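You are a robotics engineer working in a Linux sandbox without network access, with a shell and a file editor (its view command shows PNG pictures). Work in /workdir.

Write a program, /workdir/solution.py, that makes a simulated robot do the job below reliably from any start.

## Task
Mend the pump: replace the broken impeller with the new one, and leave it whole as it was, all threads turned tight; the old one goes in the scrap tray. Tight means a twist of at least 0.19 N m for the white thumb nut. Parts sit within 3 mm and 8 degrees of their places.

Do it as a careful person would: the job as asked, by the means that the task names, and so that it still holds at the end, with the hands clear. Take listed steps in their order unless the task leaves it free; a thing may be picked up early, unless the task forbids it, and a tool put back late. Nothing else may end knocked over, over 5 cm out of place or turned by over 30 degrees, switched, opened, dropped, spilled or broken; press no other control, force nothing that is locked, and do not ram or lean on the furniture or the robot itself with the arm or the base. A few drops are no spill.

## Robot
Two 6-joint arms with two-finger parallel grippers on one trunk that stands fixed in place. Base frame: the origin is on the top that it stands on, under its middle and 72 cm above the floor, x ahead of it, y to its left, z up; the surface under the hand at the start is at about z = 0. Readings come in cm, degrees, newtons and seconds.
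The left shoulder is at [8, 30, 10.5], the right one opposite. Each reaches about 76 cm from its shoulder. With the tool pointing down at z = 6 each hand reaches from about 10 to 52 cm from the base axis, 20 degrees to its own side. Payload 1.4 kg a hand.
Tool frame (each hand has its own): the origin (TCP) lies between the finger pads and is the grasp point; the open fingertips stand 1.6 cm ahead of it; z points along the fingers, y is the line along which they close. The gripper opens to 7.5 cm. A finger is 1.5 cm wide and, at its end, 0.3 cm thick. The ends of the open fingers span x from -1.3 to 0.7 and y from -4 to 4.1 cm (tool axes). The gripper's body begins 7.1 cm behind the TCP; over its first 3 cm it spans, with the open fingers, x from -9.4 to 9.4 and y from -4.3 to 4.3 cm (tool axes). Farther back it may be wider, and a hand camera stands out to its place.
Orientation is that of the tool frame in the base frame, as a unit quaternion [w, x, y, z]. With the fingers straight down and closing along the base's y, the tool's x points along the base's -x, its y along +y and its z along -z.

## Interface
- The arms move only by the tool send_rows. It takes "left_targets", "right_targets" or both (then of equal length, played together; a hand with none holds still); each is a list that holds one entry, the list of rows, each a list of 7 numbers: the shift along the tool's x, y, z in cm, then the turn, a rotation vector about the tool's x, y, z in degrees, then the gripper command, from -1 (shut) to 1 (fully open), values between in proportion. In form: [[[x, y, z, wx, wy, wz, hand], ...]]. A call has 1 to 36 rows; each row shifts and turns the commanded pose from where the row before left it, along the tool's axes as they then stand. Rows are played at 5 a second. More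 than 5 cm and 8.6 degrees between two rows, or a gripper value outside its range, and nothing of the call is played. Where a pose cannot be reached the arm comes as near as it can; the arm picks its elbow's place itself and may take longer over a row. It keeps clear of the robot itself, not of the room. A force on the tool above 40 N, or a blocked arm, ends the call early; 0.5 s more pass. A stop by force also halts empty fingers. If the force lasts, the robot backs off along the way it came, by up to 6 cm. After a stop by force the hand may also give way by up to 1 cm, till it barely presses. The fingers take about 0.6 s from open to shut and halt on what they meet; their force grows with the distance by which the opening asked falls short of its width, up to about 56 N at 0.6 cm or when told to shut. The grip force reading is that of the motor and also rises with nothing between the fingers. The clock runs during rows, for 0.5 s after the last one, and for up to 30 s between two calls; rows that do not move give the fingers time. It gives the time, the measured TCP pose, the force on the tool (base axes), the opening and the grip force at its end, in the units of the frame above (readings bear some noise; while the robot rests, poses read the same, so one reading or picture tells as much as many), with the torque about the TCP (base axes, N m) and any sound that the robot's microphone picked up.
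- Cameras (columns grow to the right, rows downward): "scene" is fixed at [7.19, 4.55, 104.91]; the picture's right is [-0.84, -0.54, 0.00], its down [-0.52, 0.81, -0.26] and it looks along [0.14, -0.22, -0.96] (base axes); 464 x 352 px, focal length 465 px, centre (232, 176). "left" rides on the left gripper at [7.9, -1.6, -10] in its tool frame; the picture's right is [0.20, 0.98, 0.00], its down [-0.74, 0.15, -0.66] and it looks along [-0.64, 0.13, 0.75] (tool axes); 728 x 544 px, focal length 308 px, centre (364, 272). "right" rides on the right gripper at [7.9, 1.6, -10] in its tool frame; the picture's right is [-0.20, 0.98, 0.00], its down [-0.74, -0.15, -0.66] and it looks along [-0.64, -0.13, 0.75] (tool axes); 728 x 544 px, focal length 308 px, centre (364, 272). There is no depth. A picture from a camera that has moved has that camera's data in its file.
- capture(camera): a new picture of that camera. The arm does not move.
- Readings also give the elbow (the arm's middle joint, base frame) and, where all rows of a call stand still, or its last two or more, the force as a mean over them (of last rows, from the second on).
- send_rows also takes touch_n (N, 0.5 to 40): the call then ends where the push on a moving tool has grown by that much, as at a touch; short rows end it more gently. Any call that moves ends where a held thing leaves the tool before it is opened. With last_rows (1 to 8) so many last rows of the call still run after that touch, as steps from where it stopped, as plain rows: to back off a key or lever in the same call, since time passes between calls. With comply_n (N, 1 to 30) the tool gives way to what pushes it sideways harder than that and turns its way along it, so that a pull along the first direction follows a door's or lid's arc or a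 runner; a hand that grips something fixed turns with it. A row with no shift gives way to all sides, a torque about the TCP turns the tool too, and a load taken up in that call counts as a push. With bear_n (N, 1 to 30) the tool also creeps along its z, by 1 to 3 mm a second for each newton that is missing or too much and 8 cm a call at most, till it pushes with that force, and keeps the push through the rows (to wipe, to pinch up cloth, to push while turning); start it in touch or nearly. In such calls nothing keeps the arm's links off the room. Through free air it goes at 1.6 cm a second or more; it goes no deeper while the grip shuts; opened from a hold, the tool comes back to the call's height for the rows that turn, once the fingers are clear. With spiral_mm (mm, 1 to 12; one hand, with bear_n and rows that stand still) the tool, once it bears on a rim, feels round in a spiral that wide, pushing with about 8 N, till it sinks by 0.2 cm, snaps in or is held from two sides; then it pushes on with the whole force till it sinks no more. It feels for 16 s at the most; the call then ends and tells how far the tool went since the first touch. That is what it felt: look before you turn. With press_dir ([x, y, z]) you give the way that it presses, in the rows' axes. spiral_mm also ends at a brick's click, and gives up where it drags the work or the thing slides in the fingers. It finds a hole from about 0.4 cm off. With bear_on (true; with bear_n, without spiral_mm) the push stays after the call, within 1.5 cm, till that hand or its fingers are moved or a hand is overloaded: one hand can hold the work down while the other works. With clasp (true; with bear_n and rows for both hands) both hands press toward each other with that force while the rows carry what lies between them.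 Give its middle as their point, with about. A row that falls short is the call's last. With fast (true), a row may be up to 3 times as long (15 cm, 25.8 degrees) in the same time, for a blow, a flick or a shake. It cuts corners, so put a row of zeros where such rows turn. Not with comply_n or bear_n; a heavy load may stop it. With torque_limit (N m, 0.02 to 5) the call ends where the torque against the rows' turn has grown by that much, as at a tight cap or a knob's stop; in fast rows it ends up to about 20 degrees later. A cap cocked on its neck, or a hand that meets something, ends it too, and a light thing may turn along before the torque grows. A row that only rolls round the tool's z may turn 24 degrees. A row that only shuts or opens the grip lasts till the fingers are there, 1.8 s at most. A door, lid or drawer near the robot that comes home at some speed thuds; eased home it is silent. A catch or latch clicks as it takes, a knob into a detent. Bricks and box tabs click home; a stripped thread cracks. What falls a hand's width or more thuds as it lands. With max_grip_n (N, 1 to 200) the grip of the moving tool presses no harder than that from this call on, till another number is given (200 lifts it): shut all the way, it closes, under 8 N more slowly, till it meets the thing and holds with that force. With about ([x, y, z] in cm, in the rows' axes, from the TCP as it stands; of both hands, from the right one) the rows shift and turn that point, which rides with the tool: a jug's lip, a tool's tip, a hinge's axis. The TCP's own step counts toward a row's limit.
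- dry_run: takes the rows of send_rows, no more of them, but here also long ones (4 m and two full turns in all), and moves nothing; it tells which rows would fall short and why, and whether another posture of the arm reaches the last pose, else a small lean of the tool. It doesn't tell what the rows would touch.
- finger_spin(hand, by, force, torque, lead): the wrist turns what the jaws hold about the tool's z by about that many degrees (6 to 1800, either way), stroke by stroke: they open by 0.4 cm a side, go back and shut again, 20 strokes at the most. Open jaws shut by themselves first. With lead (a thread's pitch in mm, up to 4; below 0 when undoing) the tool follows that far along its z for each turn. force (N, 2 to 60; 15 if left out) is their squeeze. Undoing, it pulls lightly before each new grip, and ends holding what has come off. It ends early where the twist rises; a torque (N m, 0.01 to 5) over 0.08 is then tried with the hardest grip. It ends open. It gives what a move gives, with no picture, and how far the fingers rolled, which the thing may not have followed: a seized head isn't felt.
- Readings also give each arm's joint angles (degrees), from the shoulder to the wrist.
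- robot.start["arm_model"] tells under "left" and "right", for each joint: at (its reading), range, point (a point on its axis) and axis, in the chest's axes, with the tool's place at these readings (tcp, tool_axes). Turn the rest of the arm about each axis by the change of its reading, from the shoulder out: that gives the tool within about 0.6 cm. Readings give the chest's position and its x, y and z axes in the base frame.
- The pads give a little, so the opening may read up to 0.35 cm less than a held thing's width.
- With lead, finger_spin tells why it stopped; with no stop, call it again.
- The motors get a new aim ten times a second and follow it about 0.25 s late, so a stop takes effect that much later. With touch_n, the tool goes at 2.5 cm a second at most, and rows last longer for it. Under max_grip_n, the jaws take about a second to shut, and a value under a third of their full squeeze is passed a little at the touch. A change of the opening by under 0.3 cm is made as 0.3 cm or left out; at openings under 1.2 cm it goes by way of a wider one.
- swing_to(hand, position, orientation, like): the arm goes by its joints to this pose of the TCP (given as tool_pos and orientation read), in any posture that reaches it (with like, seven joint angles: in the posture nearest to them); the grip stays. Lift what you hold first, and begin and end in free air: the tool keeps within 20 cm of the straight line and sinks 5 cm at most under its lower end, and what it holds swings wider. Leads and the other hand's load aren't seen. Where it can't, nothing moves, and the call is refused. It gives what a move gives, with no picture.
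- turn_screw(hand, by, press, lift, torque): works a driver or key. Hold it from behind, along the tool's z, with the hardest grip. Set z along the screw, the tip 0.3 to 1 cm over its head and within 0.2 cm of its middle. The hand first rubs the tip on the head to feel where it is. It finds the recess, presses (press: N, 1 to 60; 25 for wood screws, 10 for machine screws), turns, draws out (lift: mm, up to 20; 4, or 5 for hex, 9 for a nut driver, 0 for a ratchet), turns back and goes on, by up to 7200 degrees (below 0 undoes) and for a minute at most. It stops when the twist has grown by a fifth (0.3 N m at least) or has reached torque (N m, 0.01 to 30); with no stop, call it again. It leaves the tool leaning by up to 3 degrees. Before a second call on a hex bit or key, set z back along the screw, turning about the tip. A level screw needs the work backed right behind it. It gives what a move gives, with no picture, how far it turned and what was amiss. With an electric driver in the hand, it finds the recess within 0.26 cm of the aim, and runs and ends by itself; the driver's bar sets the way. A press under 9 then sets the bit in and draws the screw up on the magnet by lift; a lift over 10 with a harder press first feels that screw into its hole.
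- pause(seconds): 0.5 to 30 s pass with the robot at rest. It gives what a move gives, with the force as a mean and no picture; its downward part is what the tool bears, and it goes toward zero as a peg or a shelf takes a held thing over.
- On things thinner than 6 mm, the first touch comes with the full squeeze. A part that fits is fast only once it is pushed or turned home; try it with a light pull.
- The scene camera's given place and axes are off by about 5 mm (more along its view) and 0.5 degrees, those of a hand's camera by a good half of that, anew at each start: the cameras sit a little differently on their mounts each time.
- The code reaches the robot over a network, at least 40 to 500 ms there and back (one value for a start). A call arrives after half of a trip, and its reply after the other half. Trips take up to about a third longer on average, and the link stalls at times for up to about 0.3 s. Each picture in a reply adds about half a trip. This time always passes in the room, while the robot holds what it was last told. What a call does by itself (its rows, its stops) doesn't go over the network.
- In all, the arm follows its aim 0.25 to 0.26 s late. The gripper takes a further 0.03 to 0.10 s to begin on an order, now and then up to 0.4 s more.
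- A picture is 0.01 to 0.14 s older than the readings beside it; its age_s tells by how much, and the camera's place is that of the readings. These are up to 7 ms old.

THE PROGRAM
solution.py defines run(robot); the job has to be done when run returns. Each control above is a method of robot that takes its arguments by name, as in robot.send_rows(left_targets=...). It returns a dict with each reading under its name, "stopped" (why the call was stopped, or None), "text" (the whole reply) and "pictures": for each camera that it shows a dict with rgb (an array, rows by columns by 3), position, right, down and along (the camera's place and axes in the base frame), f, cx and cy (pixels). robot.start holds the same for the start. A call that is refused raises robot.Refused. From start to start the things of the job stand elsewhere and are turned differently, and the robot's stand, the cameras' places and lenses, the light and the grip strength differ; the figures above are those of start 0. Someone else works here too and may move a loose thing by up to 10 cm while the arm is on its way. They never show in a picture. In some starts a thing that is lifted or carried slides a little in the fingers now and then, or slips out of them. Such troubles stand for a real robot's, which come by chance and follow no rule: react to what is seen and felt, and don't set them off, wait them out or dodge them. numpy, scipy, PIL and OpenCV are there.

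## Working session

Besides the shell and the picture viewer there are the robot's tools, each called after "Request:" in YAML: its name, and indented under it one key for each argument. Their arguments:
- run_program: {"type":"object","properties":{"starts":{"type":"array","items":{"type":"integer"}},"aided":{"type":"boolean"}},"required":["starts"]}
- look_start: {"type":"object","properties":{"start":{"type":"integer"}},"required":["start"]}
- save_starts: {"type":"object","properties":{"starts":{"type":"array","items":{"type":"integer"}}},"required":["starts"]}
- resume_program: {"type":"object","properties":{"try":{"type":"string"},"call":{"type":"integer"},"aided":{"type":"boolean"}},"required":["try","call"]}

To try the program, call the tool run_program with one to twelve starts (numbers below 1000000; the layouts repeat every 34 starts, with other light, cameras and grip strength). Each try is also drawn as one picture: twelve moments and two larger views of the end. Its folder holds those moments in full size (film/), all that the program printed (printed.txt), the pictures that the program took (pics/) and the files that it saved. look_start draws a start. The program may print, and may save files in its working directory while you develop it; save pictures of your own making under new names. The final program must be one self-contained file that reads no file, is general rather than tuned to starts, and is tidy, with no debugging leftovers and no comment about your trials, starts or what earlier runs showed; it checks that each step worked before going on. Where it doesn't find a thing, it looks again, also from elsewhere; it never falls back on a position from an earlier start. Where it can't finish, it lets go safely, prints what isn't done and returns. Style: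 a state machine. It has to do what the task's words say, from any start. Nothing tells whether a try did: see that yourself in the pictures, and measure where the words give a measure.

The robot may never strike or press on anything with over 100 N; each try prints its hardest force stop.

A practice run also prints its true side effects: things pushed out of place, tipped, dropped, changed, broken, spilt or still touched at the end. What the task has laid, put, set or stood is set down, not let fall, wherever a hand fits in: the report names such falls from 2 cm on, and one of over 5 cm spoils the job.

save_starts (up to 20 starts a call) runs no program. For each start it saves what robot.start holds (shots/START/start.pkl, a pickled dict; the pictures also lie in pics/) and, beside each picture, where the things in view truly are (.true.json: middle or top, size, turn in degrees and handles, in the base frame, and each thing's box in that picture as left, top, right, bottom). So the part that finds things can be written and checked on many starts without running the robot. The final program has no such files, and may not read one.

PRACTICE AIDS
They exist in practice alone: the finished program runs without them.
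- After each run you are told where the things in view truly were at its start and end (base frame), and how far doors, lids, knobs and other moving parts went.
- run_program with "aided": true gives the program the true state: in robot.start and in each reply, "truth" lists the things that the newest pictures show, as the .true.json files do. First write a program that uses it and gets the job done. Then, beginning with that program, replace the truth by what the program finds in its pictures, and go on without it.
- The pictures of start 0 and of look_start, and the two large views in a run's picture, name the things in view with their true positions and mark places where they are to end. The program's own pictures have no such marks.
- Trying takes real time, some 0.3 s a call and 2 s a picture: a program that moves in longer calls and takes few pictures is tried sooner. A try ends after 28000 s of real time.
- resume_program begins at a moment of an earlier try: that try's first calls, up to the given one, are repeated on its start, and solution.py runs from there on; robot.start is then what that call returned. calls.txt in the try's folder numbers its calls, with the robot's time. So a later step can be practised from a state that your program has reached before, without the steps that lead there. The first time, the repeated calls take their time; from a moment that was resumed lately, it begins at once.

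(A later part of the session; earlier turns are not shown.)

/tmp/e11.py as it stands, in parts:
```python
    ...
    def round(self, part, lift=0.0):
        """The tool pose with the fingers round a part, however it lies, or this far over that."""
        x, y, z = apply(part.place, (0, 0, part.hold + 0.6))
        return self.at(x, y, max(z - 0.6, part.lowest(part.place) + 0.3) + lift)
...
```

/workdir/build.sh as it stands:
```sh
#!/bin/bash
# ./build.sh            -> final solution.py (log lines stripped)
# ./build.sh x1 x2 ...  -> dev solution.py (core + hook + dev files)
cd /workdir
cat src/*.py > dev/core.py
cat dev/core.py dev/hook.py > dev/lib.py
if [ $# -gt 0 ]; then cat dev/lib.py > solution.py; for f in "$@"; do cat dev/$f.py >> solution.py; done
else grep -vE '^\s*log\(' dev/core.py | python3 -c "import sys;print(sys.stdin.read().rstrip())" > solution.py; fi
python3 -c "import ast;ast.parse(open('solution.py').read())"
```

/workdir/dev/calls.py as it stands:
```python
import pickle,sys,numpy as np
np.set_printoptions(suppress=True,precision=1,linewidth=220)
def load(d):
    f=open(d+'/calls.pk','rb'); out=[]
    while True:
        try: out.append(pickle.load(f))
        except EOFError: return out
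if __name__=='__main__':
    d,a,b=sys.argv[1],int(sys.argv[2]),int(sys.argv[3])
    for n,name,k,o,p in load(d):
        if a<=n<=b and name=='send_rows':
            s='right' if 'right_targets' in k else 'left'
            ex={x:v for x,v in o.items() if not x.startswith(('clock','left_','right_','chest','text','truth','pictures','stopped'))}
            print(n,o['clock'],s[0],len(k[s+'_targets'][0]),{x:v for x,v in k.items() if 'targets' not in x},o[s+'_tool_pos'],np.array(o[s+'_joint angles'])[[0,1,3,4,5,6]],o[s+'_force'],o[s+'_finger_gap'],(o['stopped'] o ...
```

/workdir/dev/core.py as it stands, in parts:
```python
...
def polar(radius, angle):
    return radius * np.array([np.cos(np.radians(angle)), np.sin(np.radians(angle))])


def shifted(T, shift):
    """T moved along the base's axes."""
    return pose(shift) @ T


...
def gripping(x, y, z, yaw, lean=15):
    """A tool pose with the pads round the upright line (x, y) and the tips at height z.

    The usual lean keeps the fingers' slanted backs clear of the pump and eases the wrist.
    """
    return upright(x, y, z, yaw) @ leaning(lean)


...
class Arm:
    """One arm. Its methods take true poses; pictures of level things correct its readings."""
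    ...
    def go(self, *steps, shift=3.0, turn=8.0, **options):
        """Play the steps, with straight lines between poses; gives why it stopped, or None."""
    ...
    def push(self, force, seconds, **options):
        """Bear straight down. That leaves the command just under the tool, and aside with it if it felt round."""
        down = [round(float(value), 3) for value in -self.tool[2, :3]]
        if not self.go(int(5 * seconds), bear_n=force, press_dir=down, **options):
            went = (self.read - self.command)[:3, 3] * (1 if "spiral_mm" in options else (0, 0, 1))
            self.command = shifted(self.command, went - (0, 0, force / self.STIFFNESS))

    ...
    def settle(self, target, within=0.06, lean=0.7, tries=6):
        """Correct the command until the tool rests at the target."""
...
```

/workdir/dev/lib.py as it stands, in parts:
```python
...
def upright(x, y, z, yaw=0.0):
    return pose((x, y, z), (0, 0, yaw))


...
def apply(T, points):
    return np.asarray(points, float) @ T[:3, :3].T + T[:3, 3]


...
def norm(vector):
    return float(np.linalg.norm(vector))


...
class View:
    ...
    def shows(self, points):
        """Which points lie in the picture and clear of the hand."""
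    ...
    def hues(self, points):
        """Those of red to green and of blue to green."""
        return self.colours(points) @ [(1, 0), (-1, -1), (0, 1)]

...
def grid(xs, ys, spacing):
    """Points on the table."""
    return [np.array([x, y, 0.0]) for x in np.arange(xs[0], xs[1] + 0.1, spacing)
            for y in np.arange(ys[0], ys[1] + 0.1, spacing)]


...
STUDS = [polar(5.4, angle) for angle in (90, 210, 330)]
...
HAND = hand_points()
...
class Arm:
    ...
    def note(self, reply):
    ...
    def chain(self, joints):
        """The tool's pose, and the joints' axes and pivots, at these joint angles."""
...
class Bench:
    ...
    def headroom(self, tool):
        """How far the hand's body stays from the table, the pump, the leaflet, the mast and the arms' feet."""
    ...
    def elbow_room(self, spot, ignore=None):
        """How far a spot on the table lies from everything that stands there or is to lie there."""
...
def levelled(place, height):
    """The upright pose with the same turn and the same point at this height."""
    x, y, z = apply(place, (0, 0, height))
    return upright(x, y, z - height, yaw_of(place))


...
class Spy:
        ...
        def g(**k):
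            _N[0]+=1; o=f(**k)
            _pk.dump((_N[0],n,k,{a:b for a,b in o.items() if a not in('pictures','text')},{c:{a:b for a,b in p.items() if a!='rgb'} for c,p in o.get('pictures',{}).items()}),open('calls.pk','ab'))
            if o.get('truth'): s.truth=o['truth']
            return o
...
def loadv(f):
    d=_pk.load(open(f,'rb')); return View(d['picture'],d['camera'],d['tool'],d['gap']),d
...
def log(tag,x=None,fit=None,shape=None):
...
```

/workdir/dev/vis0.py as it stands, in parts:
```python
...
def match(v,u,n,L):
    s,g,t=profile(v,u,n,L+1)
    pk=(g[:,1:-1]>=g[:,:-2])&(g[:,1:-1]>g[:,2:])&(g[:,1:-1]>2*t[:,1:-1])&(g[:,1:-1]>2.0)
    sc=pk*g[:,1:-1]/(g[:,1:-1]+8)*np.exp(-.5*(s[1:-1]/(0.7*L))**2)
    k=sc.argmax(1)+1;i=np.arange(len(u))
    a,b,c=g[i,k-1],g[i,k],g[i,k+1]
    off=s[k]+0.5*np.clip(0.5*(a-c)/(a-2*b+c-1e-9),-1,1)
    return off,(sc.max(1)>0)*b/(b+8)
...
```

Request:
run_program:
  starts: [0,3]

```text
start 0: the program ran to its end; ended at 148 s after 78 calls; force stops 0; side effects: none; picture: runs/027_start0/film.png
truly, at the start (base frame, cm): drain pump body middle [21.7, -16.0, 5.2], turned -35.0 degrees; new impeller middle [24.2, 13.2, 1.9], turned -74.0 degrees; grey pump cover middle [22.3, -15.1, 10.0], turned -35.0 degrees; orange shaft cap middle [21.7, -16.0, 10.3], turned -35.0 degrees; white thumb nut middle [24.8, -11.6, 9.2], turned -35.0 degrees; white thumb nut middle [16.3, -15.5, 9.2], turned -35.0 degrees; white thumb nut middle [23.9, -20.9, 9.2], turned -35.0 degrees; scrap tray middle [22.7, -38.0, 1.3], turned -75.0 degrees; pump leaflet middle [58.2, -14.3, 13.3], turned -92.0 degrees; blue spares tray middle [24.2, 13.2, 0.6], turned -74.0 degrees
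truly, at the end (base frame, cm): drain pump body middle [21.7, -16.0, 5.2], turned -35.0 degrees; new impeller middle [24.2, 13.2, 1.9], turned -74.0 degrees; grey pump cover middle [22.3, -15.1, 10.0], turned -35.0 degrees; orange shaft cap middle [21.7, -16.0, 10.3], turned -35.0 degrees; white thumb nut middle [24.8, -11.6, 9.2], turned -35.0 degrees; white thumb nut middle [16.3, -15.5, 9.2], turned -35.0 degrees; white thumb nut middle [23.9, -20.9, 9.2], turned -35.0 degrees; scrap tray top [22.7, -38.0, 0.4], turned -75.0 degrees; scrap tray middle [22.7, -38.0, 1.3], turned -75.0 degrees; blue spares tray middle [24.2, 13.2, 0.6], turned -74.0 degrees; pump leaflet middle [58.2, -14.3, 13.3], turned -92.0 degrees
24 0 A 9.5  [ 0.02  0.04 -0.03] [ 0.06  0.02 -0.39]
24 0 B 9.5 ['0.21/0.04/0.5', '0.08/-0.07/0.3', '0.11/0.13/0.3', '0.12/-0.04/0.1'] [ 0.11 -0.04  0.04] [ 0.   -0.07 -0.47]
24 0 C 4.7 ['0.11/-0.04/0.6', '0.00/-0.02/0.3'] [ 0.   -0.    0.02] [-0.02 -0.01 -0.52]
31 -60 A 4.7  [0.04 0.02 0.08] [ 0.13 -0.02 -0.41]
31 -60 B 9.5 ['0.10/-0.10/0.4', '0.11/0.12/0.2', '0.05/0.02/0.2', '0.22/0.01/0.2'] [-0.21  0.05 -0.01] [-0.03 -0.01 -0.42]
31 -60 C 4.6 ['0.12/0.05/0.6', '0.01/0.03/0.2'] [ 0.01 -0.01 -0.03] [-0.03 -0.04 -0.53]
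37 50 A 3.2  [-0.03  0.05  0.09] [-0.07  0.05 -0.4 ]
37 50 B 9.5 ['0.18/0.05/0.5', '0.06/0.03/0.3', '0.17/-0.25/0.2', '0.17/0.26/0.4'] [-0.16 -0.04 -0.26] [-0.08 -0.   -0.65]
37 50 C 9.4 ['0.11/0.07/0.3', '0.01/-0.14/0.3', '0.04/0.12/0.2', '0.08/0.07/0.2'] [-0.05  0.07 -0.07] [ 0.05  0.03 -0.36]
28 90 A 4.7  [-0.02  0.03  0.03] [ 0.01  0.03 -0.45]
28 90 B 9.6 ['0.11/0.11/0.4', '0.09/-0.13/0.2', '0.15/-0.03/0.2', '0.04/-0.10/0.2'] [ 0.03 -0.03  0.1 ] [ 0.02 -0.05 -0.4 ]
28 90 C 9.4 ['0.09/0.00/0.5', '0.08/-0.10/0.2', '0.13/0.12/0.2', '0.04/0.03/0.2'] [-0.03 -0.03 -0.03] [ 0.01  0.01 -0.42]

start 3: the program ran to its end; ended at 143 s after 78 calls; force stops 0; side effects: none; picture: runs/027_start3/film.png
truly, at the start (base frame, cm): drain pump body middle [26.7, -6.6, 5.2], turned -101.0 degrees; new impeller middle [23.9, 23.7, 1.9], turned -91.0 degrees; grey pump cover middle [27.8, -6.8, 10.0], turned -101.0 degrees; orange shaft cap middle [26.7, -6.6, 10.3], turned -101.0 degrees; white thumb nut middle [32.0, -7.6, 9.2], turned -101.0 degrees; white thumb nut middle [24.9, -1.5, 9.2], turned -101.0 degrees; white thumb nut middle [23.2, -10.7, 9.2], turned -101.0 degrees; scrap tray top [22.9, -29.5, 0.4], turned -77.0 degrees; blue spares tray middle [23.9, 23.7, 0.6], turned -91.0 degrees; scrap tray middle [22.9, -29.5, 1.3], turned -77.0 degrees; pump leaflet middle [58.4, -3.6, 13.3], turned -92.0 degrees
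truly, at the end (base frame, cm): drain pump body middle [26.7, -6.6, 5.2], turned -101.0 degrees; new impeller middle [23.9, 23.7, 1.9], turned -91.0 degrees; grey pump cover middle [27.8, -6.8, 10.0], turned -101.0 degrees; orange shaft cap middle [26.7, -6.6, 10.3], turned -101.0 degrees; white thumb nut middle [32.0, -7.6, 9.2], turned -101.0 degrees; white thumb nut middle [24.9, -1.5, 9.2], turned -101.0 degrees; white thumb nut middle [23.2, -10.7, 9.2], turned -101.0 degrees; scrap tray top [22.9, -29.5, 0.4], turned -77.0 degrees; blue spares tray middle [23.9, 23.7, 0.6], turned -91.0 degrees; scrap tray middle [22.9, -29.5, 1.3], turned -77.0 degrees; pump leaflet middle [58.4, -3.6, 13.3], turned -92.0 degrees
24 0 A 4.4  [-0.02  0.01  0.01] [ 0.11 -0.02 -0.46]
24 0 B 9.3 ['0.23/-0.12/0.5', '0.16/0.12/0.5', '0.24/-0.08/0.4', '0.10/-0.02/0.2'] [ 0.02 -0.1   0.02] [ 0.   -0.18 -0.54]
24 0 C 8.8 ['0.20/0.00/0.6', '0.14/-0.02/0.1', '0.13/0.02/0.6', '0.08/-0.05/0.3'] [ 0.   -0.08  0.05] [ 0.05 -0.06 -0.4 ]
31 -60 A 4.3  [ 0.03 -0.01  0.1 ] [ 0.1  -0.09 -0.34]
31 -60 B 9.3 ['0.12/-0.03/0.2', '0.12/-0.21/0.2', '0.14/0.28/0.2', '0.09/-0.02/0.3'] [-0.01 -0.09  0.02] [ 0.06 -0.16 -0.42]
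31 -60 C 8.8 ['0.30/0.12/0.7', '0.26/-0.26/0.4', '0.19/0.01/0.1', '0.16/0.21/0.4'] [-0.14 -0.08 -0.21] [-0.09 -0.11 -0.65]
37 50 A 3.0  [0.02 0.03 0.12] [-0.    0.02 -0.41]
37 50 B 9.1 ['0.14/0.09/0.5', '0.06/-0.05/0.1', '0.06/-0.10/0.2', '0.05/0.13/0.1'] [-0.03  0.04 -0.13] [ 0.04  0.08 -0.51]
37 50 C 9.1 ['0.13/0.06/0.5', '0.11/-0.16/0.2', '0.04/0.25/0.3', '0.07/-0.09/0.2'] [-0.07 -0.    0.09] [-0.13  0.07 -0.39]
28 90 A 2.9  [-0.04  0.02  0.01] [ 0.03 -0.06 -0.32]
28 90 B 9.1 ['0.16/0.10/0.6', '0.12/-0.05/0.2', '0.14/-0.10/0.3', '0.03/0.10/0.2'] [ 0.    0.03 -0.1 ] [ 0.07  0.07 -0.47]
28 90 C 8.8 ['0.12/-0.10/0.5', '0.05/-0.05/0.1', '0.18/0.15/0.4', '0.06/-0.05/0.3'] [ 0.05 -0.03  0.05] [ 0.12 -0.04 -0.33]
```

```bash
cd /workdir && cat > dev/t55.py <<'E'
import sys,re,glob
from lib import *
from calls import load
A=[]
for d in sorted(glob.glob(sys.argv[1])):
    C=load(d); L=open(d+'/log.txt').read().split('\n'); by={c[0]:c for c in C}
    H={int(m[1]):float(m[2]) for l in L if (m:=re.match(r' *#(\d+) height (\S+)',l))}
    ST=[(int(m[2]),m[1]) for l in L if (m:=re.match(r'== (\S+) #(\d+)',l))]
    for n,name,k,o,p in C:
        if k.get('bear_n')==5:
            st=[s for a,s in ST if a<n][-1]
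            key={'fit_cap':'cap','screw_on_nut':'nut','fit_new_impeller':'new','fit_cover':'cover'}[st]
            if key=='cover' or by[n-1][1]!='capture': continue
            s='right' if 'right_targets' in k else 'left'
            w,x,y,z=o[s+'_orientation']; R=Rotation.from_quat([x,y,z,w]).as_matrix(); f=R[:2,2]/norm(R[:2,2]); M=np.array([f,[-f[1],f[0]]])
            def terr(T):
                b=[t for t in T if 'body' in t['name']]; c=[t for t in T if key in t['name'] and 'centre' in t and 'goal' not in t['name'] and 'scrap' not in t['name']]
                P=upright(*b[0]['centre'][:2],0,b[0]['yaw']); c=max(c,key=lambda t:t['centre'][2])
                seats=[apply(P,(*q,0))[:2] for q in (STUDS if key=='nut' else [(0,0)])]
                return min((np.array(c['centre'][:2])-q for q in seats),key=norm),c['centre'][2]
            try: e0,z0=terr(by[n-1][3]['truth']); e1,z1=terr(o['truth'])
            except Exception as e: continue
            ld=pickle_=_l=loadv(glob.glob(f'{d}/v{n-1:03d}_load.pkl')[0])[1]['P']; P=levelled(loadv(glob.glob(f'{d}/v{n-1:03d}_pump.pkl')[0])[1]['P'],9)
            seats=[apply(P,(*q,0))[:2] for q in (STUDS if key=='nut' else [(0,0)])]
            est=min((ld[:2,3]-q for q in seats),key=norm); zest=ld[2,3]-P[2,3]+{'nut':.75,'cap':.75,'new':1.5}[key]
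            dr=np.array(o[s+'_tool_pos'])-by[n-2][3][s+'_tool_pos']
            r=np.array(o[s+'_tool_pos'][:2])-(6,30 if s=='left' else -30); r/=norm(r)
            print(d[-3:],n,key,'true',M@e0,'est',M@est,'visionerr',M@(e0-est),f'{z0-zest:.2f}','drift',M@dr[:2],f'{dr[2]:.2f} radial {dr[:2]@r:.2f}','after',M@e1,z1,H.get(n))
            A.append((*(M@est),*(M@(e0-est)),z0-zest,*(M@dr[:2]),dr[:2]@r))
print(np.mean(A,0),np.std(A,0))
E
python3 dev/t55.py 'runs/026_start*'
```

```text
342 248 new true [-0.1 -0.1] est [ 0.1 -0.1] visionerr [-0.2 -0. ] 0.12 drift [-0.3 -0.1] -0.50 radial -0.27 after [-0.4 -0.2] 11.8 3.68
342 269 cap true [ 0.2 -0.1] est [ 0.  -0.1] visionerr [ 0.1 -0. ] -0.06 drift [-0.1  0.1] -1.01 radial -0.13 after [0. 0.] 10.4 0.18
342 330 nut true [-0.   0.1] est [0.  0.1] visionerr [-0.1  0.1] 0.18 drift [-0.1  0.2] -0.48 radial -0.23 after [-0.1  0.4] 10.1 0.55
342 403 nut true [-0.  -0.1] est [ 0. -0.] visionerr [-0.  -0.1] 0.10 drift [-0.   0.2] -0.70 radial -0.21 after [-0.  -0.1] 9.8 0.46
342 484 nut true [-0.1 -0.2] est [ 0.1 -0.1] visionerr [-0.2 -0.1] 0.19 drift [-0.3  0.2] -0.60 radial -0.35 after [-0.4 -0. ] 10.1 0.56
349 276 new true [ 0.  -0.2] est [-0.  -0.3] visionerr [0.1 0.1] 0.03 drift [0.1 0.1] -1.03 radial 0.10 after [ 0.1 -0.1] 11.0 2.95
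349 324 cap true [-0.  -0.3] est [-0.1 -0.3] visionerr [0. 0.] 0.07 drift [-0.1  0. ] -0.31 radial -0.11 after [-0.2 -0.3] 11.1 0.67
349 406 nut true [-0.1 -0. ] est [-0. -0.] visionerr [-0.1  0. ] 0.06 drift [-0.  0.] -0.40 radial -0.06 after [-0. -0.] 9.8 0.53
349 469 nut true [-0.1  0. ] est [-0. -0.] visionerr [-0.1  0. ] 0.01 drift [0. 0.] -0.36 radial 0.01 after [-0. -0.] 9.8 0.6
349 552 nut true [-0.2 -0.2] est [-0.1 -0.1] visionerr [-0.  -0.1] 0.03 drift [-0.  0.] -0.21 radial -0.01 after [-0.2 -0.2] 10.1 0.71
349 577 nut true [ 0.1 -0.1] est [0.1 0. ] visionerr [ 0.  -0.1] 0.06 drift [-0.1  0.1] -0.47 radial -0.12 after [0. 0.] 9.8 0.57
353 225 new true [0. 0.] est [-0.  0.] visionerr [ 0. -0.] -0.03 drift [-0.  0.] -1.13 radial -0.04 after [-0.1  0.1] 10.9 2.89
353 252 cap true [-0.1 -0. ] est [ 0.1 -0. ] visionerr [-0.2  0. ] 0.15 drift [0.1 0. ] -0.90 radial 0.08 after [0. 0.] 10.5 0.06
353 320 nut true [-0.  0.] est [-0.   0.1] visionerr [-0.  -0.1] -0.01 drift [-0.  0.] -0.45 radial -0.01 after [-0.  0.] 9.8 0.61
353 392 nut true [0.  0.2] est [0.  0.1] visionerr [0.  0.1] -0.05 drift [-0.2  0.1] -0.23 radial -0.16 after [-0.1  0.4] 10.1 0.78
353 403 nut true [-0.1  0.2] est [-0.1  0.1] visionerr [-0.   0.1] -0.08 drift [ 0.2 -0. ] -0.53 radial 0.10 after [-0.  0.] 9.8 0.59
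353 480 nut true [-0.1  0.3] est [-0.2  0.2] visionerr [0.  0.1] -0.07 drift [ 0.1 -0. ] -0.14 radial 0.04 after [-0.1  0.3] 10.1 0.87
373 218 new true [ 0.2 -0.1] est [0.1 0. ] visionerr [ 0.1 -0.1] -0.09 drift [-0.1 -0. ] -1.25 radial -0.08 after [ 0.1 -0. ] 10.7 2.71
373 247 cap true [-0.1 -0. ] est [-0. -0.] visionerr [-0.1 -0. ] 0.12 drift [-0.4  0. ] -0.50 radial -0.37 after [-0.6 -0. ] 11.1 0.63
375 255 new true [-0.   0.1] est [-0.1  0.2] visionerr [ 0.1 -0.1] -0.10 drift [-0.1  0.1] -0.95 radial -0.07 after [-0.1  0. ] 11.1 3.21
375 300 cap true [0.1 0.2] est [0.1 0.3] visionerr [ 0.1 -0.1] -0.05 drift [-0.2  0.1] -0.28 radial -0.20 after [-0.1  0.3] 11.1 0.85
375 372 nut true [0.1 0.3] est [0.1 0.3] visionerr [-0.  0.] 0.03 drift [-0.1  0.2] -0.32 radial -0.17 after [-0.   0.5] 10.1 0.75
384 240 new true [ 0.4 -0. ] est [ 0.1 -0. ] visionerr [0.3 0. ] -0.04 drift [-0.2  0. ] -1.13 radial -0.21 after [ 0.2 -0.1] 11.0 3.06
384 272 cap true [-0.1 -0.1] est [ 0.  -0.1] visionerr [-0.1 -0. ] 0.12 drift [-0.3 -0. ] -0.56 radial -0.28 after [-0.4 -0.1] 11.1 0.56
390 212 new true [ 0.1 -0.1] est [-0.  -0.1] visionerr [0.1 0. ] -0.07 drift [ 0.1 -0. ] -1.09 radial 0.08 after [ 0.1 -0.1] 11.1 3.08
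390 231 cap true [0. 0.] est [0. 0.] visionerr [-0. -0.] 0.07 drift [ 0. -0.] -1.10 radial 0.01 after [0. 0.] 10.4 0.07
390 277 nut true [ 0.1 -0.1] est [-0.1  0. ] visionerr [ 0.2 -0.1] 0.02 drift [-0.1  0.2] -0.45 radial -0.22 after [-0.   0.1] 10.1 0.79
390 342 nut true [-0.   0.1] est [-0.1  0. ] visionerr [0.1 0.1] 0.02 drift [-0.  0.] -0.49 radial -0.06 after [-0.1  0.3] 10.1 0.76
390 396 nut true [-0.1  0.1] est [-0.  0.] visionerr [-0.1  0.1] 0.06 drift [ 0.  -0.1] -0.67 radial 0.06 after [ 0. -0.] 9.8 0.51
404 218 new true [-0.1  0. ] est [-0.   0.1] visionerr [-0.1 -0. ] 0.11 drift [-0.  0.] -1.01 radial -0.04 after [-0.1  0. ] 11.1 2.99
404 259 cap true [-0.2 -0.1] est [-0.  -0.1] visionerr [-0.1 -0. ] 0.16 drift [-0.1 -0. ] -0.34 radial -0.10 after [-0.2 -0.1] 11.1 0.7
404 314 nut true [-0.2 -0. ] est [-0.1  0. ] visionerr [-0.1 -0. ] 0.04 drift [-0.  0.] -0.53 radial -0.04 after [-0.  -0.1] 9.8 0.64
404 382 nut true [-0.2 -0. ] est [-0.1 -0. ] visionerr [-0.1 -0. ] -0.01 drift [-0.1  0.2] -0.34 radial -0.19 after [-0.2  0.2] 10.1 0.77
404 400 nut true [ 0.1 -0.1] est [ 0.1 -0. ] visionerr [-0.1 -0. ] -0.04 drift [-0.2  0. ] -0.39 radial -0.10 after [-0. -0.] 9.8 0.64
404 492 nut true [0.3 0. ] est [-0.1 -0.1] visionerr [0.4 0.1] -0.16 drift [-0.1  0.2] -0.29 radial -0.23 after [0.3 0.2] 10.1 0.95
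t60 194 new true [-0.1  0. ] est [-0.   0.1] visionerr [-0.1 -0.1] 0.20 drift [-0.   0.1] -0.75 radial 0.02 after [-0.1  0.1] 11.5 3.36
t60 212 cap true [ 0.1 -0.1] est [ 0. -0.] visionerr [ 0.1 -0. ] 0.04 drift [-0. -0.] -0.72 radial -0.03 after [ 0.1 -0.1] 10.8 0.49
t60 286 nut true [-0.1  0.1] est [ 0. -0.] visionerr [-0.1  0.1] 0.07 drift [ 0. -0.] -0.56 radial 0.05 after [ 0. -0.] 9.8 0.41
[-0.   0.  -0.  -0.   0.  -0.1  0.1 -0.1] [0.1 0.1 0.1 0.1 0.1 0.1 0.1 0.1]
```

```bash
cd /workdir && cat > dev/x8.py <<'E'
def run(robot):
    a=Arm(robot,'right')
    for r,az,roll in ((24,10,0),(31,-10,-60),(37,5,50),(28,0,90)):
        T=gripping(*(a.base+polar(r,az)),9.8,az+roll); M=upright(0,0,0,az)[:3,:3]
        E=lambda: (a.tool-T)[:3,3]@M
        for m in 'AD':
            h=0.35 if m=='A' else 0.75
            a.go(shifted(T,(1.5,-2,3)),1,turn=14); a.go(shifted(T,(*polar(.25,az+30),h-.2)),3,shift=1.5)
            a.settle(shifted(T,(0,0,h))); t0=a.reply['clock']; H=[E()]
            if m=='D':
                for k in range(8):
                    e=(T-a.tool)[:3,3]
                    if e[2]>-0.1: break
                    a.go(shifted(a.aim,(*(0.7*e[:2]),-0.17)),2); H.append(E())
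            a.push(5,0.2); H.append(E())
            print(r,roll,m,round(a.reply['clock']-t0,1),*H)
E
./build.sh x8
```

```text
(no output)
```

Request:
run_program:
  starts: [0,3]

```text
start 0: the program ran to its end; ended at 113 s after 74 calls; force stops 0; side effects: none; picture: runs/028_start0/film.png
truly, at the start (base frame, cm): drain pump body middle [21.7, -16.0, 5.2], turned -35.0 degrees; new impeller middle [24.2, 13.2, 1.9], turned -74.0 degrees; grey pump cover middle [22.3, -15.1, 10.0], turned -35.0 degrees; orange shaft cap middle [21.7, -16.0, 10.3], turned -35.0 degrees; white thumb nut middle [24.8, -11.6, 9.2], turned -35.0 degrees; white thumb nut middle [16.3, -15.5, 9.2], turned -35.0 degrees; white thumb nut middle [23.9, -20.9, 9.2], turned -35.0 degrees; scrap tray middle [22.7, -38.0, 1.3], turned -75.0 degrees; pump leaflet middle [58.2, -14.3, 13.3], turned -92.0 degrees; blue spares tray middle [24.2, 13.2, 0.6], turned -74.0 degrees
truly, at the end (base frame, cm): drain pump body middle [21.7, -16.0, 5.2], turned -35.0 degrees; new impeller middle [24.2, 13.2, 1.9], turned -74.0 degrees; grey pump cover middle [22.3, -15.1, 10.0], turned -35.0 degrees; orange shaft cap middle [21.7, -16.0, 10.3], turned -35.0 degrees; white thumb nut middle [24.8, -11.6, 9.2], turned -35.0 degrees; white thumb nut middle [16.3, -15.5, 9.2], turned -35.0 degrees; white thumb nut middle [23.9, -20.9, 9.2], turned -35.0 degrees; scrap tray top [22.7, -38.0, 0.4], turned -75.0 degrees; scrap tray middle [22.7, -38.0, 1.3], turned -75.0 degrees; blue spares tray middle [24.2, 13.2, 0.6], turned -74.0 degrees; pump leaflet middle [58.2, -14.3, 13.3], turned -92.0 degrees
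24 0 A 1.0 [0.03 0.01 0.33] [-0.06  0.05  0.23]
24 0 D 7.8 [-0.01 -0.01  0.81] [-0.03 -0.02  0.7 ] [-0.02  0.02  0.54] [-0.01  0.01  0.37] [0.06 0.01 0.26] [ 0.06 -0.01  0.02] [-0.   -0.01 -0.09]
31 -60 A 0.9 [ 0.14 -0.07  0.46] [ 0.12 -0.08  0.41]
31 -60 D 7.9 [ 0.04 -0.03  0.84] [-0.09  0.01  0.64] [-0.03 -0.01  0.54] [ 0.07 -0.04  0.38] [ 0.01 -0.    0.16] [-0.06  0.04 -0.  ] [-0.05  0.06 -0.14]
37 50 A 0.9 [-0.02  0.03  0.41] [-0.04  0.01  0.2 ]
37 50 D 6.5 [-0.   -0.02  0.71] [-0.02  0.05  0.58] [-0.03  0.06  0.36] [ 0.05 -0.01  0.24] [-0.01  0.03  0.04] [-0.05 -0.05 -0.15]
28 90 A 1.0 [ 0.01 -0.06  0.33] [ 0.01 -0.01  0.3 ]
28 90 D 7.9 [ 0.1  -0.02  0.82] [-0.11  0.02  0.62] [-0.15 -0.01  0.58] [-0.06  0.03  0.47] [ 0.07 -0.01  0.27] [-0.01 -0.06 -0.  ] [-0.02 -0.04 -0.14]

start 3: the program ran to its end; ended at 74 s after 53 calls; force stops 0; side effects: none; picture: runs/028_start3/film.png
truly, at the start (base frame, cm): drain pump body middle [26.7, -6.6, 5.2], turned -101.0 degrees; new impeller middle [23.9, 23.7, 1.9], turned -91.0 degrees; grey pump cover middle [27.8, -6.8, 10.0], turned -101.0 degrees; orange shaft cap middle [26.7, -6.6, 10.3], turned -101.0 degrees; white thumb nut middle [32.0, -7.6, 9.2], turned -101.0 degrees; white thumb nut middle [24.9, -1.5, 9.2], turned -101.0 degrees; white thumb nut middle [23.2, -10.7, 9.2], turned -101.0 degrees; scrap tray top [22.9, -29.5, 0.4], turned -77.0 degrees; blue spares tray middle [23.9, 23.7, 0.6], turned -91.0 degrees; scrap tray middle [22.9, -29.5, 1.3], turned -77.0 degrees; pump leaflet middle [58.4, -3.6, 13.3], turned -92.0 degrees
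truly, at the end (base frame, cm): drain pump body middle [26.7, -6.6, 5.2], turned -101.0 degrees; new impeller middle [23.9, 23.7, 1.9], turned -91.0 degrees; grey pump cover middle [27.8, -6.8, 10.0], turned -101.0 degrees; orange shaft cap middle [26.7, -6.6, 10.3], turned -101.0 degrees; white thumb nut middle [32.0, -7.6, 9.2], turned -101.0 degrees; white thumb nut middle [24.9, -1.5, 9.2], turned -101.0 degrees; white thumb nut middle [23.2, -10.7, 9.2], turned -101.0 degrees; scrap tray top [22.9, -29.5, 0.4], turned -77.0 degrees; blue spares tray middle [23.9, 23.7, 0.6], turned -91.0 degrees; scrap tray middle [22.9, -29.5, 1.3], turned -77.0 degrees; pump leaflet middle [58.4, -3.6, 13.3], turned -92.0 degrees
24 0 A 0.9 [0.02 0.05 0.32] [-0.03  0.    0.21]
24 0 D 7.2 [0.   0.06 0.72] [ 0.06 -0.04  0.53] [-0.11  0.04  0.4 ] [-0.02 -0.03  0.26] [-0.05 -0.08  0.13] [-0.04 -0.06 -0.03] [ 0.   -0.03 -0.14]
31 -60 A 0.9 [-0.    0.01  0.3 ] [-0.09  0.03  0.14]
31 -60 D 5.8 [-0.04  0.03  0.76] [0.   0.   0.74] [ 0.01 -0.01  0.56] [0.04 0.03 0.31] [-0.02  0.02  0.08] [-0.08  0.03 -0.07]
37 50 A 0.8 [-0.   -0.01  0.29] [ 0.04 -0.03  0.19]
37 50 D 7.1 [-0.01  0.02  0.69] [0.04 0.09 0.59] [0.05 0.02 0.41] [0.03 0.07 0.33] [-0.03  0.    0.11] [ 0.03 -0.   -0.06] [ 0.05  0.02 -0.27]
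28 90 A 0.9 [-0.04 -0.01  0.25] [0.   0.   0.23]
28 90 D 7.1 [-0.03  0.04  0.67] [-0.01  0.    0.66] [0.01 0.02 0.46] [ 0.06 -0.02  0.28] [ 0.08 -0.01  0.16] [-0.04  0.05 -0.11] [-0.08  0.03 -0.24]
```

```bash
cd /workdir && for d in runs/02[26]_start*; do echo -n "${d:5} "; awk '/^== /{s=$2} / see seated /{printf "%s:%s ", substr(s,5,5), $4} / proud /{gsub(/[\[\]]/," "); printf "(%s) ", $5}' $d/log.txt; echo; done; sed -n 160,182p src/b_vision.py;  sed -n 270,320p src/b_vision.py
```

```text
022_start340 new_i:0.81 (0.05) cap:0.64 (0.01) cover:0.77 (-0.01) w_on_:0.87 (0.04) w_on_:0.83 (-0.02) w_on_:0.63 (-0.05) 
022_start342 
022_start343 new_i:0.86 (0.04) cap:0.69 (0.01) cover:0.81 (0.01) w_on_:0.87 (0.04) w_on_:0.75 (0.03) w_on_:0.93 (0.02) 
022_start344 
022_start348 new_i:0.80 (0.02) cap:0.63 (-0.01) cover:0.77 (-0.01) w_on_:0.68 (0.01) w_on_:0.78 (-0.01) w_on_:0.63 (-0.02) 
022_start349 
022_start353 new_i:0.80 (0.1) 
022_start357 new_i:0.81 (0.05) cap:0.56 (0.03) cover:0.79 (-0.) w_on_:0.70 (0.05) w_on_:0.75 (0.05) w_on_:0.72 (0.01) 
022_start361 new_i:0.78 (0.04) cap:0.80 (0.02) cover:0.83 (-0.02) w_on_:0.92 (0.06) w_on_:0.80 (0.07) w_on_:0.82 (0.02) 
022_start372 new_i:0.81 (0.08) cap:0.60 (0.03) cover:0.82 (-0.01) w_on_:0.82 (0.02) 
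022_start373 new_i:0.77 (0.04) cap:0.57 (-0.01) cover:0.80 (-0.01) w_on_:0.75 (0.01) 
022_start60 
026_start342 new_i:0.82 (-0.01) cap:0.69 (-0.02) cover:0.84 (-0.01) w_on_:0.78 (-0.06) w_on_:0.67 (-0.09) w_on_:0.83 (-0.08) 
026_start344 
026_start349 new_i:0.83 (-0.01) cap:0.91 (-0.01) cover:0.86 (0.) w_on_:0.88 (-0.06) w_on_:0.83 (0.06) w_on_:0.93 (0.) 
026_start353 new_i:0.79 (0.09) cap:0.67 (0.04) cover:0.80 (0.01) w_on_:0.80 (0.04) w_on_:0.95 (0.05) w_on_:0.75 (0.03) 
026_start372 
026_start373 new_i:0.77 (0.04) cap:0.31 (-0.07) 
026_start375 new_i:0.79 (0.03) cap:0.73 (0.03) cover:0.86 (0.01) 
026_start379 
026_start384 new_i:0.82 (0.02) cap:0.36 (-0.04) 
026_start390 new_i:0.85 (0.05) cap:0.81 (0.02) cover:0.86 (-0.01) w_on_:0.82 (0.06) w_on_:0.90 (0.01) w_on_:0.86 (0.02) 
026_start404 new_i:0.70 (-0.02) cap:0.63 (-0.02) cover:0.80 (-0.03) w_on_:0.73 (0.01) w_on_:0.70 (-0.) w_on_:0.77 (0.01) 
026_start60 new_i:0.85 (-0.04) cap:0.65 (-0.02) cover:0.83 (0.01) w_on_:0.78 (-0.03) 
        """The logarithms of red, green and blue at a list or grid of points."""
        pixels = self.project(points).astype(np.float32)
        colours = cv2.remap(self.smooth, pixels.reshape(len(pixels), -1, 2), None, cv2.INTER_LINEAR)
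        return np.log(colours + 10).reshape(*pixels.shape[:-1], 3)

    def hues(self, points):
        """Those of red to green and of blue to green."""
        return self.colours(points) @ [(1, 0), (-1, -1), (0, 1)]

    def filled(self, outline, place):
        """How bright the mouth of a thing's hole is against its rim: near 0 if the hole is there, 0.5 if none shows."""
        eye = apply(inv(place), self.eye) - outline.middle
        for z in outline.mouths:
            if eye[2] * np.sign(z - outline.middle[2]) > 0.3 * norm(eye):
                rings = (apply(place, [(*polar(radius, a), z) for a in range(0, 360, 30)]) for radius in (0.1, 0.48))
                hole, rim = (np.median(self.colours(ring).mean(1)) for ring in rings)
                return min(float(np.exp(hole - rim)), 1.2)
        return 0.5

    def trace(self, outline, place):
        """The visible points of an outline: their places, pixels and normals in the picture."""
        eye = apply(inv(place), self.eye)
        points = outline.seen_from(eye)
            found.append((float(total[row, column]), shifted(guess, moved - sight)))
        return [place for _, place in sorted(found, key=lambda item: -item[0])]

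    def find(self, outline, prior, sigma, reach, variants=((0,) * 6,), tries=4):
        """The best fit of an outline within reach pixels of the prior and its variants."""
        guesses = [displaced(prior, np.array(v, float), outline.middle) for v in variants]
        starts = self.candidates(outline, guesses, reach, sigma[2] < sigma[0])[:tries]
        if 0 < reach < 20:
            starts.append(prior)
        fits = [self.refine(outline, start, prior, sigma) for start in starts]
        return self.polish(outline, best_of(fits or [self.judge(outline, prior)]), prior, sigma)

    def polish(self, outline, fit, prior, sigma):
        """Start afresh from poses close to a fit for as long as that finds a better one."""
        hop = np.minimum([0, 0, 0.3] + [7 / outline.size] * 3, sigma)
        hops = np.vstack([np.diag(hop)[2:], hop * [(0, 0, a, b, c, 0) for a in (-1, 0, 1) for b in (-1, 1) for c in (-1, 1)],
                          -np.diag(hop)[2:]])
        for _ in range(4):
            guesses = [displaced(fit.place, step, outline.middle) for step in hops]
            starts = self.candidates(outline, guesses, 5, sigma[2] < sigma[0])[:5]
            better = best_of([fit] + [self.refine(outline, start, prior, sigma, (2.5, 2, 1.5)) for start in starts])
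            if better.support < fit.support + 0.005:
                break
            fit = better
        return fit

    def locate(self, outline, prior, least, turns=(0,)):
        """Fit a level thing near its prior pose; the search widens while the fit scores under least."""
        fit = self.find(outline, prior, (1, 1, 0.3, 1.5, 1.5, 4), 14, spread_over(yaw=turns), 6)
        for reach, heights, tilts in ((60, (-0.6, 0, 0.6), (-1.5, 1.5)),
                                      (130, np.linspace(-1.4, 1.4, 5), (-4.5, -1.5, 1.5, 4.5))):
            if fit.score < least:
                steps = spread_over(heights, tilts, turns if len(turns) > 1 else (-4, 0, 4))
                fit = best_of([fit, self.find(outline, prior, (3, 3, heights[-1], 5, 5, 5), reach, steps, 10)])
        return fit

    def hunt(self, outline, spots, spacing, attitudes, sigma, tries, alike=12):
        """Fits anywhere near the spots, in any of the attitudes and no more than alike in one place; the best first."""
        guesses = [shifted(attitude, spot) for spot in spots for attitude in attitudes]
        reach = min(0.6 * spacing * self.f / min((norm(self.eye - spot) for spot in spots), default=1), 60)
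        starts, middles = [], np.zeros((0, 3))
        for start in self.candidates(outline, guesses, reach, True, 0.4 * len(outline.points)):
            middle = apply(start, outline.middle)
            if len(starts) < tries and (np.linalg.norm(middles - middle, axis=1) < 1.5).sum() < alike:
                starts, middles = starts + [start], np.vstack([middles, middle])
        return sorted((self.refine(outline, start, start, sigma) for start in starts), key=lambda fit: -fit.support)


def grid(xs, ys, spacing):
    """Points on the table."""
    return [np.array([x, y, 0.0]) for x in np.arange(xs[0], xs[1] + 0.1, spacing)
```

```bash
cd /workdir && cat > dev/t56.py <<'E'
import sys,re,glob,pickle
from lib import *
from calls import load
class U(pickle.Unpickler):
    def find_class(s,m,n):
        if m=='sol' and n=='_spy': return lambda:None
        return globals()[n] if m=='sol' else super().find_class(m,n)
for d in sorted(glob.glob('runs/026_start*')):
    C=load(d)
    for n,name,k,o,p in C:
        for key in o:
            if 'out of reach' in key and 'body' in o[key] or 'out of reach' in key and d[-3:]=='353':
                s=key.split()[0]
                job,_=U(open(sorted(f for f in glob.glob(d+'/state_*') if int(f.split('_')[2])<n)[-1],'rb')).load()
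                a=[w.arm for w in job.workers if w.arm.side==s][0]; a.note(o)
                P=apply(a.read,HAND); i=np.argmin(np.linalg.norm(P[:,:2],axis=1))
                print(d[-3:],n,o[key],a.joints,'nearest',P[i],HAND[i],job.bench.headroom(a.tool)); print(a.chain(a.joints)[2][3:].round(1).tolist())
print(HAND)
E
python3 dev/t56.py | head -60; grep -n "HAND" src/c_shapes.py src/a_geometry.py
```

```text
344 177 row 4 (row 4: the arm would meet the robot's body; short by 1.0 cm and 6.0 degrees) [ 82.6  11.1 101.6  61.9 103.3  75.6] nearest [-0.8  0.2 18.5] [  8.   -1.2 -13. ] -1.892934112828906
[[10.1, 1.7, 32.5], [10.7, 6.3, 25.5], [11.0, 2.6, 21.7]]
344 181 row 3 (row 3: the arm would meet the robot's body; short by 2.3 cm and 12.0 degrees) [ 82.7  10.9 101.9  61.  103.4  74.7] nearest [-0.7  0.1 18.5] [  8.   -1.2 -13. ] -1.8938951225242935
[[10.0, 1.6, 32.5], [10.6, 6.3, 25.5], [11.0, 2.7, 21.7]]
344 184 row 3 (row 3: the arm would meet the robot's body; short by 2.2 cm and 12.0 degrees) [ 82.8  10.8 102.1  60.8 103.4  74.7] nearest [-0.8  0.  18.4] [  8.   -1.2 -13. ] -1.8616152546419669
[[10.0, 1.6, 32.4], [10.6, 6.3, 25.5], [10.9, 2.7, 21.6]]
344 188 row 3 (row 3: the arm would meet the robot's body; short by 2.3 cm and 12.0 degrees) [ 82.8  10.8 102.   60.8 103.4  74.6] nearest [-0.8  0.  18.4] [  8.   -1.2 -13. ] -1.8384927544486698
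[[10.0, 1.6, 32.5], [10.6, 6.3, 25.5], [10.9, 2.7, 21.7]]
344 192 row 3 (row 3: the arm would meet the robot's body; short by 2.3 cm and 12.0 degrees) [ 82.8  10.8 102.1  60.7 103.4  74.5] nearest [-0.7  0.  18.4] [  8.   -1.2 -13. ] -1.827013573219756
[[10.0, 1.6, 32.4], [10.6, 6.3, 25.5], [10.9, 2.7, 21.7]]
344 196 row 3 (row 3: the arm would meet the robot's body; short by 2.3 cm and 12.0 degrees) [ 82.8  10.8 102.1  60.7 103.4  74.5] nearest [-0.7 -0.  18.4] [  8.   -1.2 -13. ] -1.8170344823919236
[[10.0, 1.6, 32.4], [10.6, 6.3, 25.5], [10.9, 2.7, 21.7]]
344 200 row 3 (row 3: the arm would meet the robot's body; short by 2.3 cm and 12.0 degrees) [ 82.8  10.7 102.1  60.7 103.4  74.5] nearest [-0.7  0.  18.4] [  8.   -1.2 -13. ] -1.8258735608591494
[[10.0, 1.5, 32.5], [10.6, 6.3, 25.6], [10.9, 2.7, 21.7]]
353 485 row 1 (row 1: the arm can't take that pose from this posture; short by 0.0 cm and 4.0 degrees) [ 38.8 -15.4 119.9  64.  102.8  64.7] nearest [13.3 -6.5 18.5] [ 11.    3.7 -10.5] 4.704479879720621
[[21.7, -17.3, 35.6], [25.9, -14.0, 29.2], [23.9, -16.6, 25.0]]
[[ -9.4  -4.5  -7.1]
 [ -9.4  -2.2  -7.1]
 [ -9.4   0.   -7.1]
 [ -9.4   2.2  -7.1]
 [ -9.4   4.5  -7.1]
 [ -7.3  -4.5  -7.1]
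 [ -7.3  -2.2  -7.1]
 [ -7.3   0.   -7.1]
 [ -7.3   2.2  -7.1]
 [ -7.3   4.5  -7.1]
 [ -5.3  -4.5  -7.1]
 [ -5.3  -2.2  -7.1]
 [ -5.3   0.   -7.1]
 [ -5.3   2.2  -7.1]
 [ -5.3   4.5  -7.1]
 [ -3.2  -4.5  -7.1]
 [ -3.2  -2.2  -7.1]
 [ -3.2   0.   -7.1]
 [ -3.2   2.2  -7.1]
 [ -3.2   4.5  -7.1]
 [ -1.1  -4.5  -7.1]
 [ -1.1  -2.2  -7.1]
 [ -1.1   0.   -7.1]
 [ -1.1   2.2  -7.1]
 [ -1.1   4.5  -7.1]
 [  0.9  -4.5  -7.1]
 [  0.9  -2.2  -7.1]
 [  0.9   0.   -7.1]
 [  0.9   2.2  -7.1]
 [  0.9   4.5  -7.1]
 [  3.   -4.5  -7.1]
 [  3.   -2.2  -7.1]
 [  3.    0.   -7.1]
 [  3.    2.2  -7.1]
 [  3.    4.5  -7.1]
 [  6.   -3.7  -8. ]
 [  6.   -1.2  -8. ]
 [  6.    1.2  -8. ]
 [  6.    3.7  -8. ]
 [  9.5  -3.7  -8.4]
 [  9.5  -1.2  -8.4]
 [  9.5   1.2  -8.4]
 [  9.5   3.7  -8.4]
 [ 11.   -3.7 -10.5]
src/c_shapes.py:36:HAND = hand_points()
```

```bash
cd /workdir && cat > dev/t57.py <<'E'
import sys,re,glob,pickle
from lib import *
class U(pickle.Unpickler):
    def find_class(s,m,n):
        if m=='sol' and n=='_spy': return lambda:None
        return globals()[n] if m=='sol' else super().find_class(m,n)
R={'nut':[],'cap':[]}
for d in sorted(glob.glob('runs/02[26]_start*')):
    for f in sorted(glob.glob(d+'/v*_thumb_nut*.pkl')+glob.glob(d+'/v*_cap.pkl')):
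        v,D=loadv(f); n=int(f.split('/v')[1][:3])
        if D['P'] is None:
            if d!='runs/026_start60': continue
            D['P']=upright(18.0,-.6,0)
        job,_=U(open(sorted(g for g in glob.glob(d+'/state_*') if int(g.split('_')[2])<n)[-1],'rb')).load(); b=job.bench
        part=b.cap if 'cap' in f else b.nuts[int(f[-5])-1]; part.place=D['P']
        middle=apply(D['P'],part.outline.middle)
        table=np.array([s for s in grid((2,50),(-56,56),4) if b.elbow_room(s[:2])>0.5]); table=table[v.shows(table)]
        if len(table)<3: continue
        inner=middle+[(*polar(0.5*part.radius,a),0) for a in range(0,360,20)]
        own=np.median(v.hues(inner)@(1,-1)); w=v.hues(table)@(1,-1); o=np.argsort(np.linalg.norm(table-v.eye,axis=1))
        R['cap' if 'cap' in f else 'nut'].append((d[5:]+f[-19:-4],own,np.median(w),np.percentile(w,75),np.median(w[o[:12]]),np.percentile(w[o[:16]],70)))
for k,s in (('nut',-1),('cap',1)):
    A=np.array([r[1:] for r in R[k]]); M=s*(A[:,:1]-A[:,1:])
    print(k,len(A),'own',np.percentile(A[:,0],[0,5,50,95,100]).round(2).tolist())
    for j in range(4): print('  ',np.sort(M[:,j])[:12].round(2).tolist(),np.median(M[:,j]).round(2))
E
python3 dev/t57.py
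```

```text
nut 159 own [-0.07, -0.02, 0.12, 0.34, 0.56]
   [-0.04, 0.09, 0.1, 0.1, 0.1, 0.1, 0.11, 0.16, 0.18, 0.21, 0.26, 0.26] 0.56
   [0.44, 0.44, 0.44, 0.44, 0.45, 0.45, 0.46, 0.46, 0.46, 0.47, 0.47, 0.47] 0.64
   [0.27, 0.28, 0.28, 0.29, 0.29, 0.29, 0.3, 0.32, 0.35, 0.37, 0.37, 0.37] 0.6
   [0.42, 0.43, 0.44, 0.45, 0.45, 0.45, 0.46, 0.47, 0.5, 0.5, 0.5, 0.5] 0.68
cap 79 own [1.64, 1.75, 1.95, 2.28, 2.39]
   [0.99, 1.01, 1.01, 1.05, 1.08, 1.09, 1.1, 1.11, 1.11, 1.12, 1.12, 1.13] 1.26
   [0.89, 0.91, 0.93, 0.95, 0.96, 0.97, 0.98, 0.98, 0.99, 0.99, 0.99, 1.0] 1.1
   [0.92, 0.93, 0.96, 0.97, 0.98, 1.01, 1.01, 1.02, 1.02, 1.03, 1.04, 1.04] 1.17
   [0.85, 0.89, 0.91, 0.92, 0.92, 0.93, 0.94, 0.94, 0.94, 0.95, 0.95, 0.96] 1.07
```

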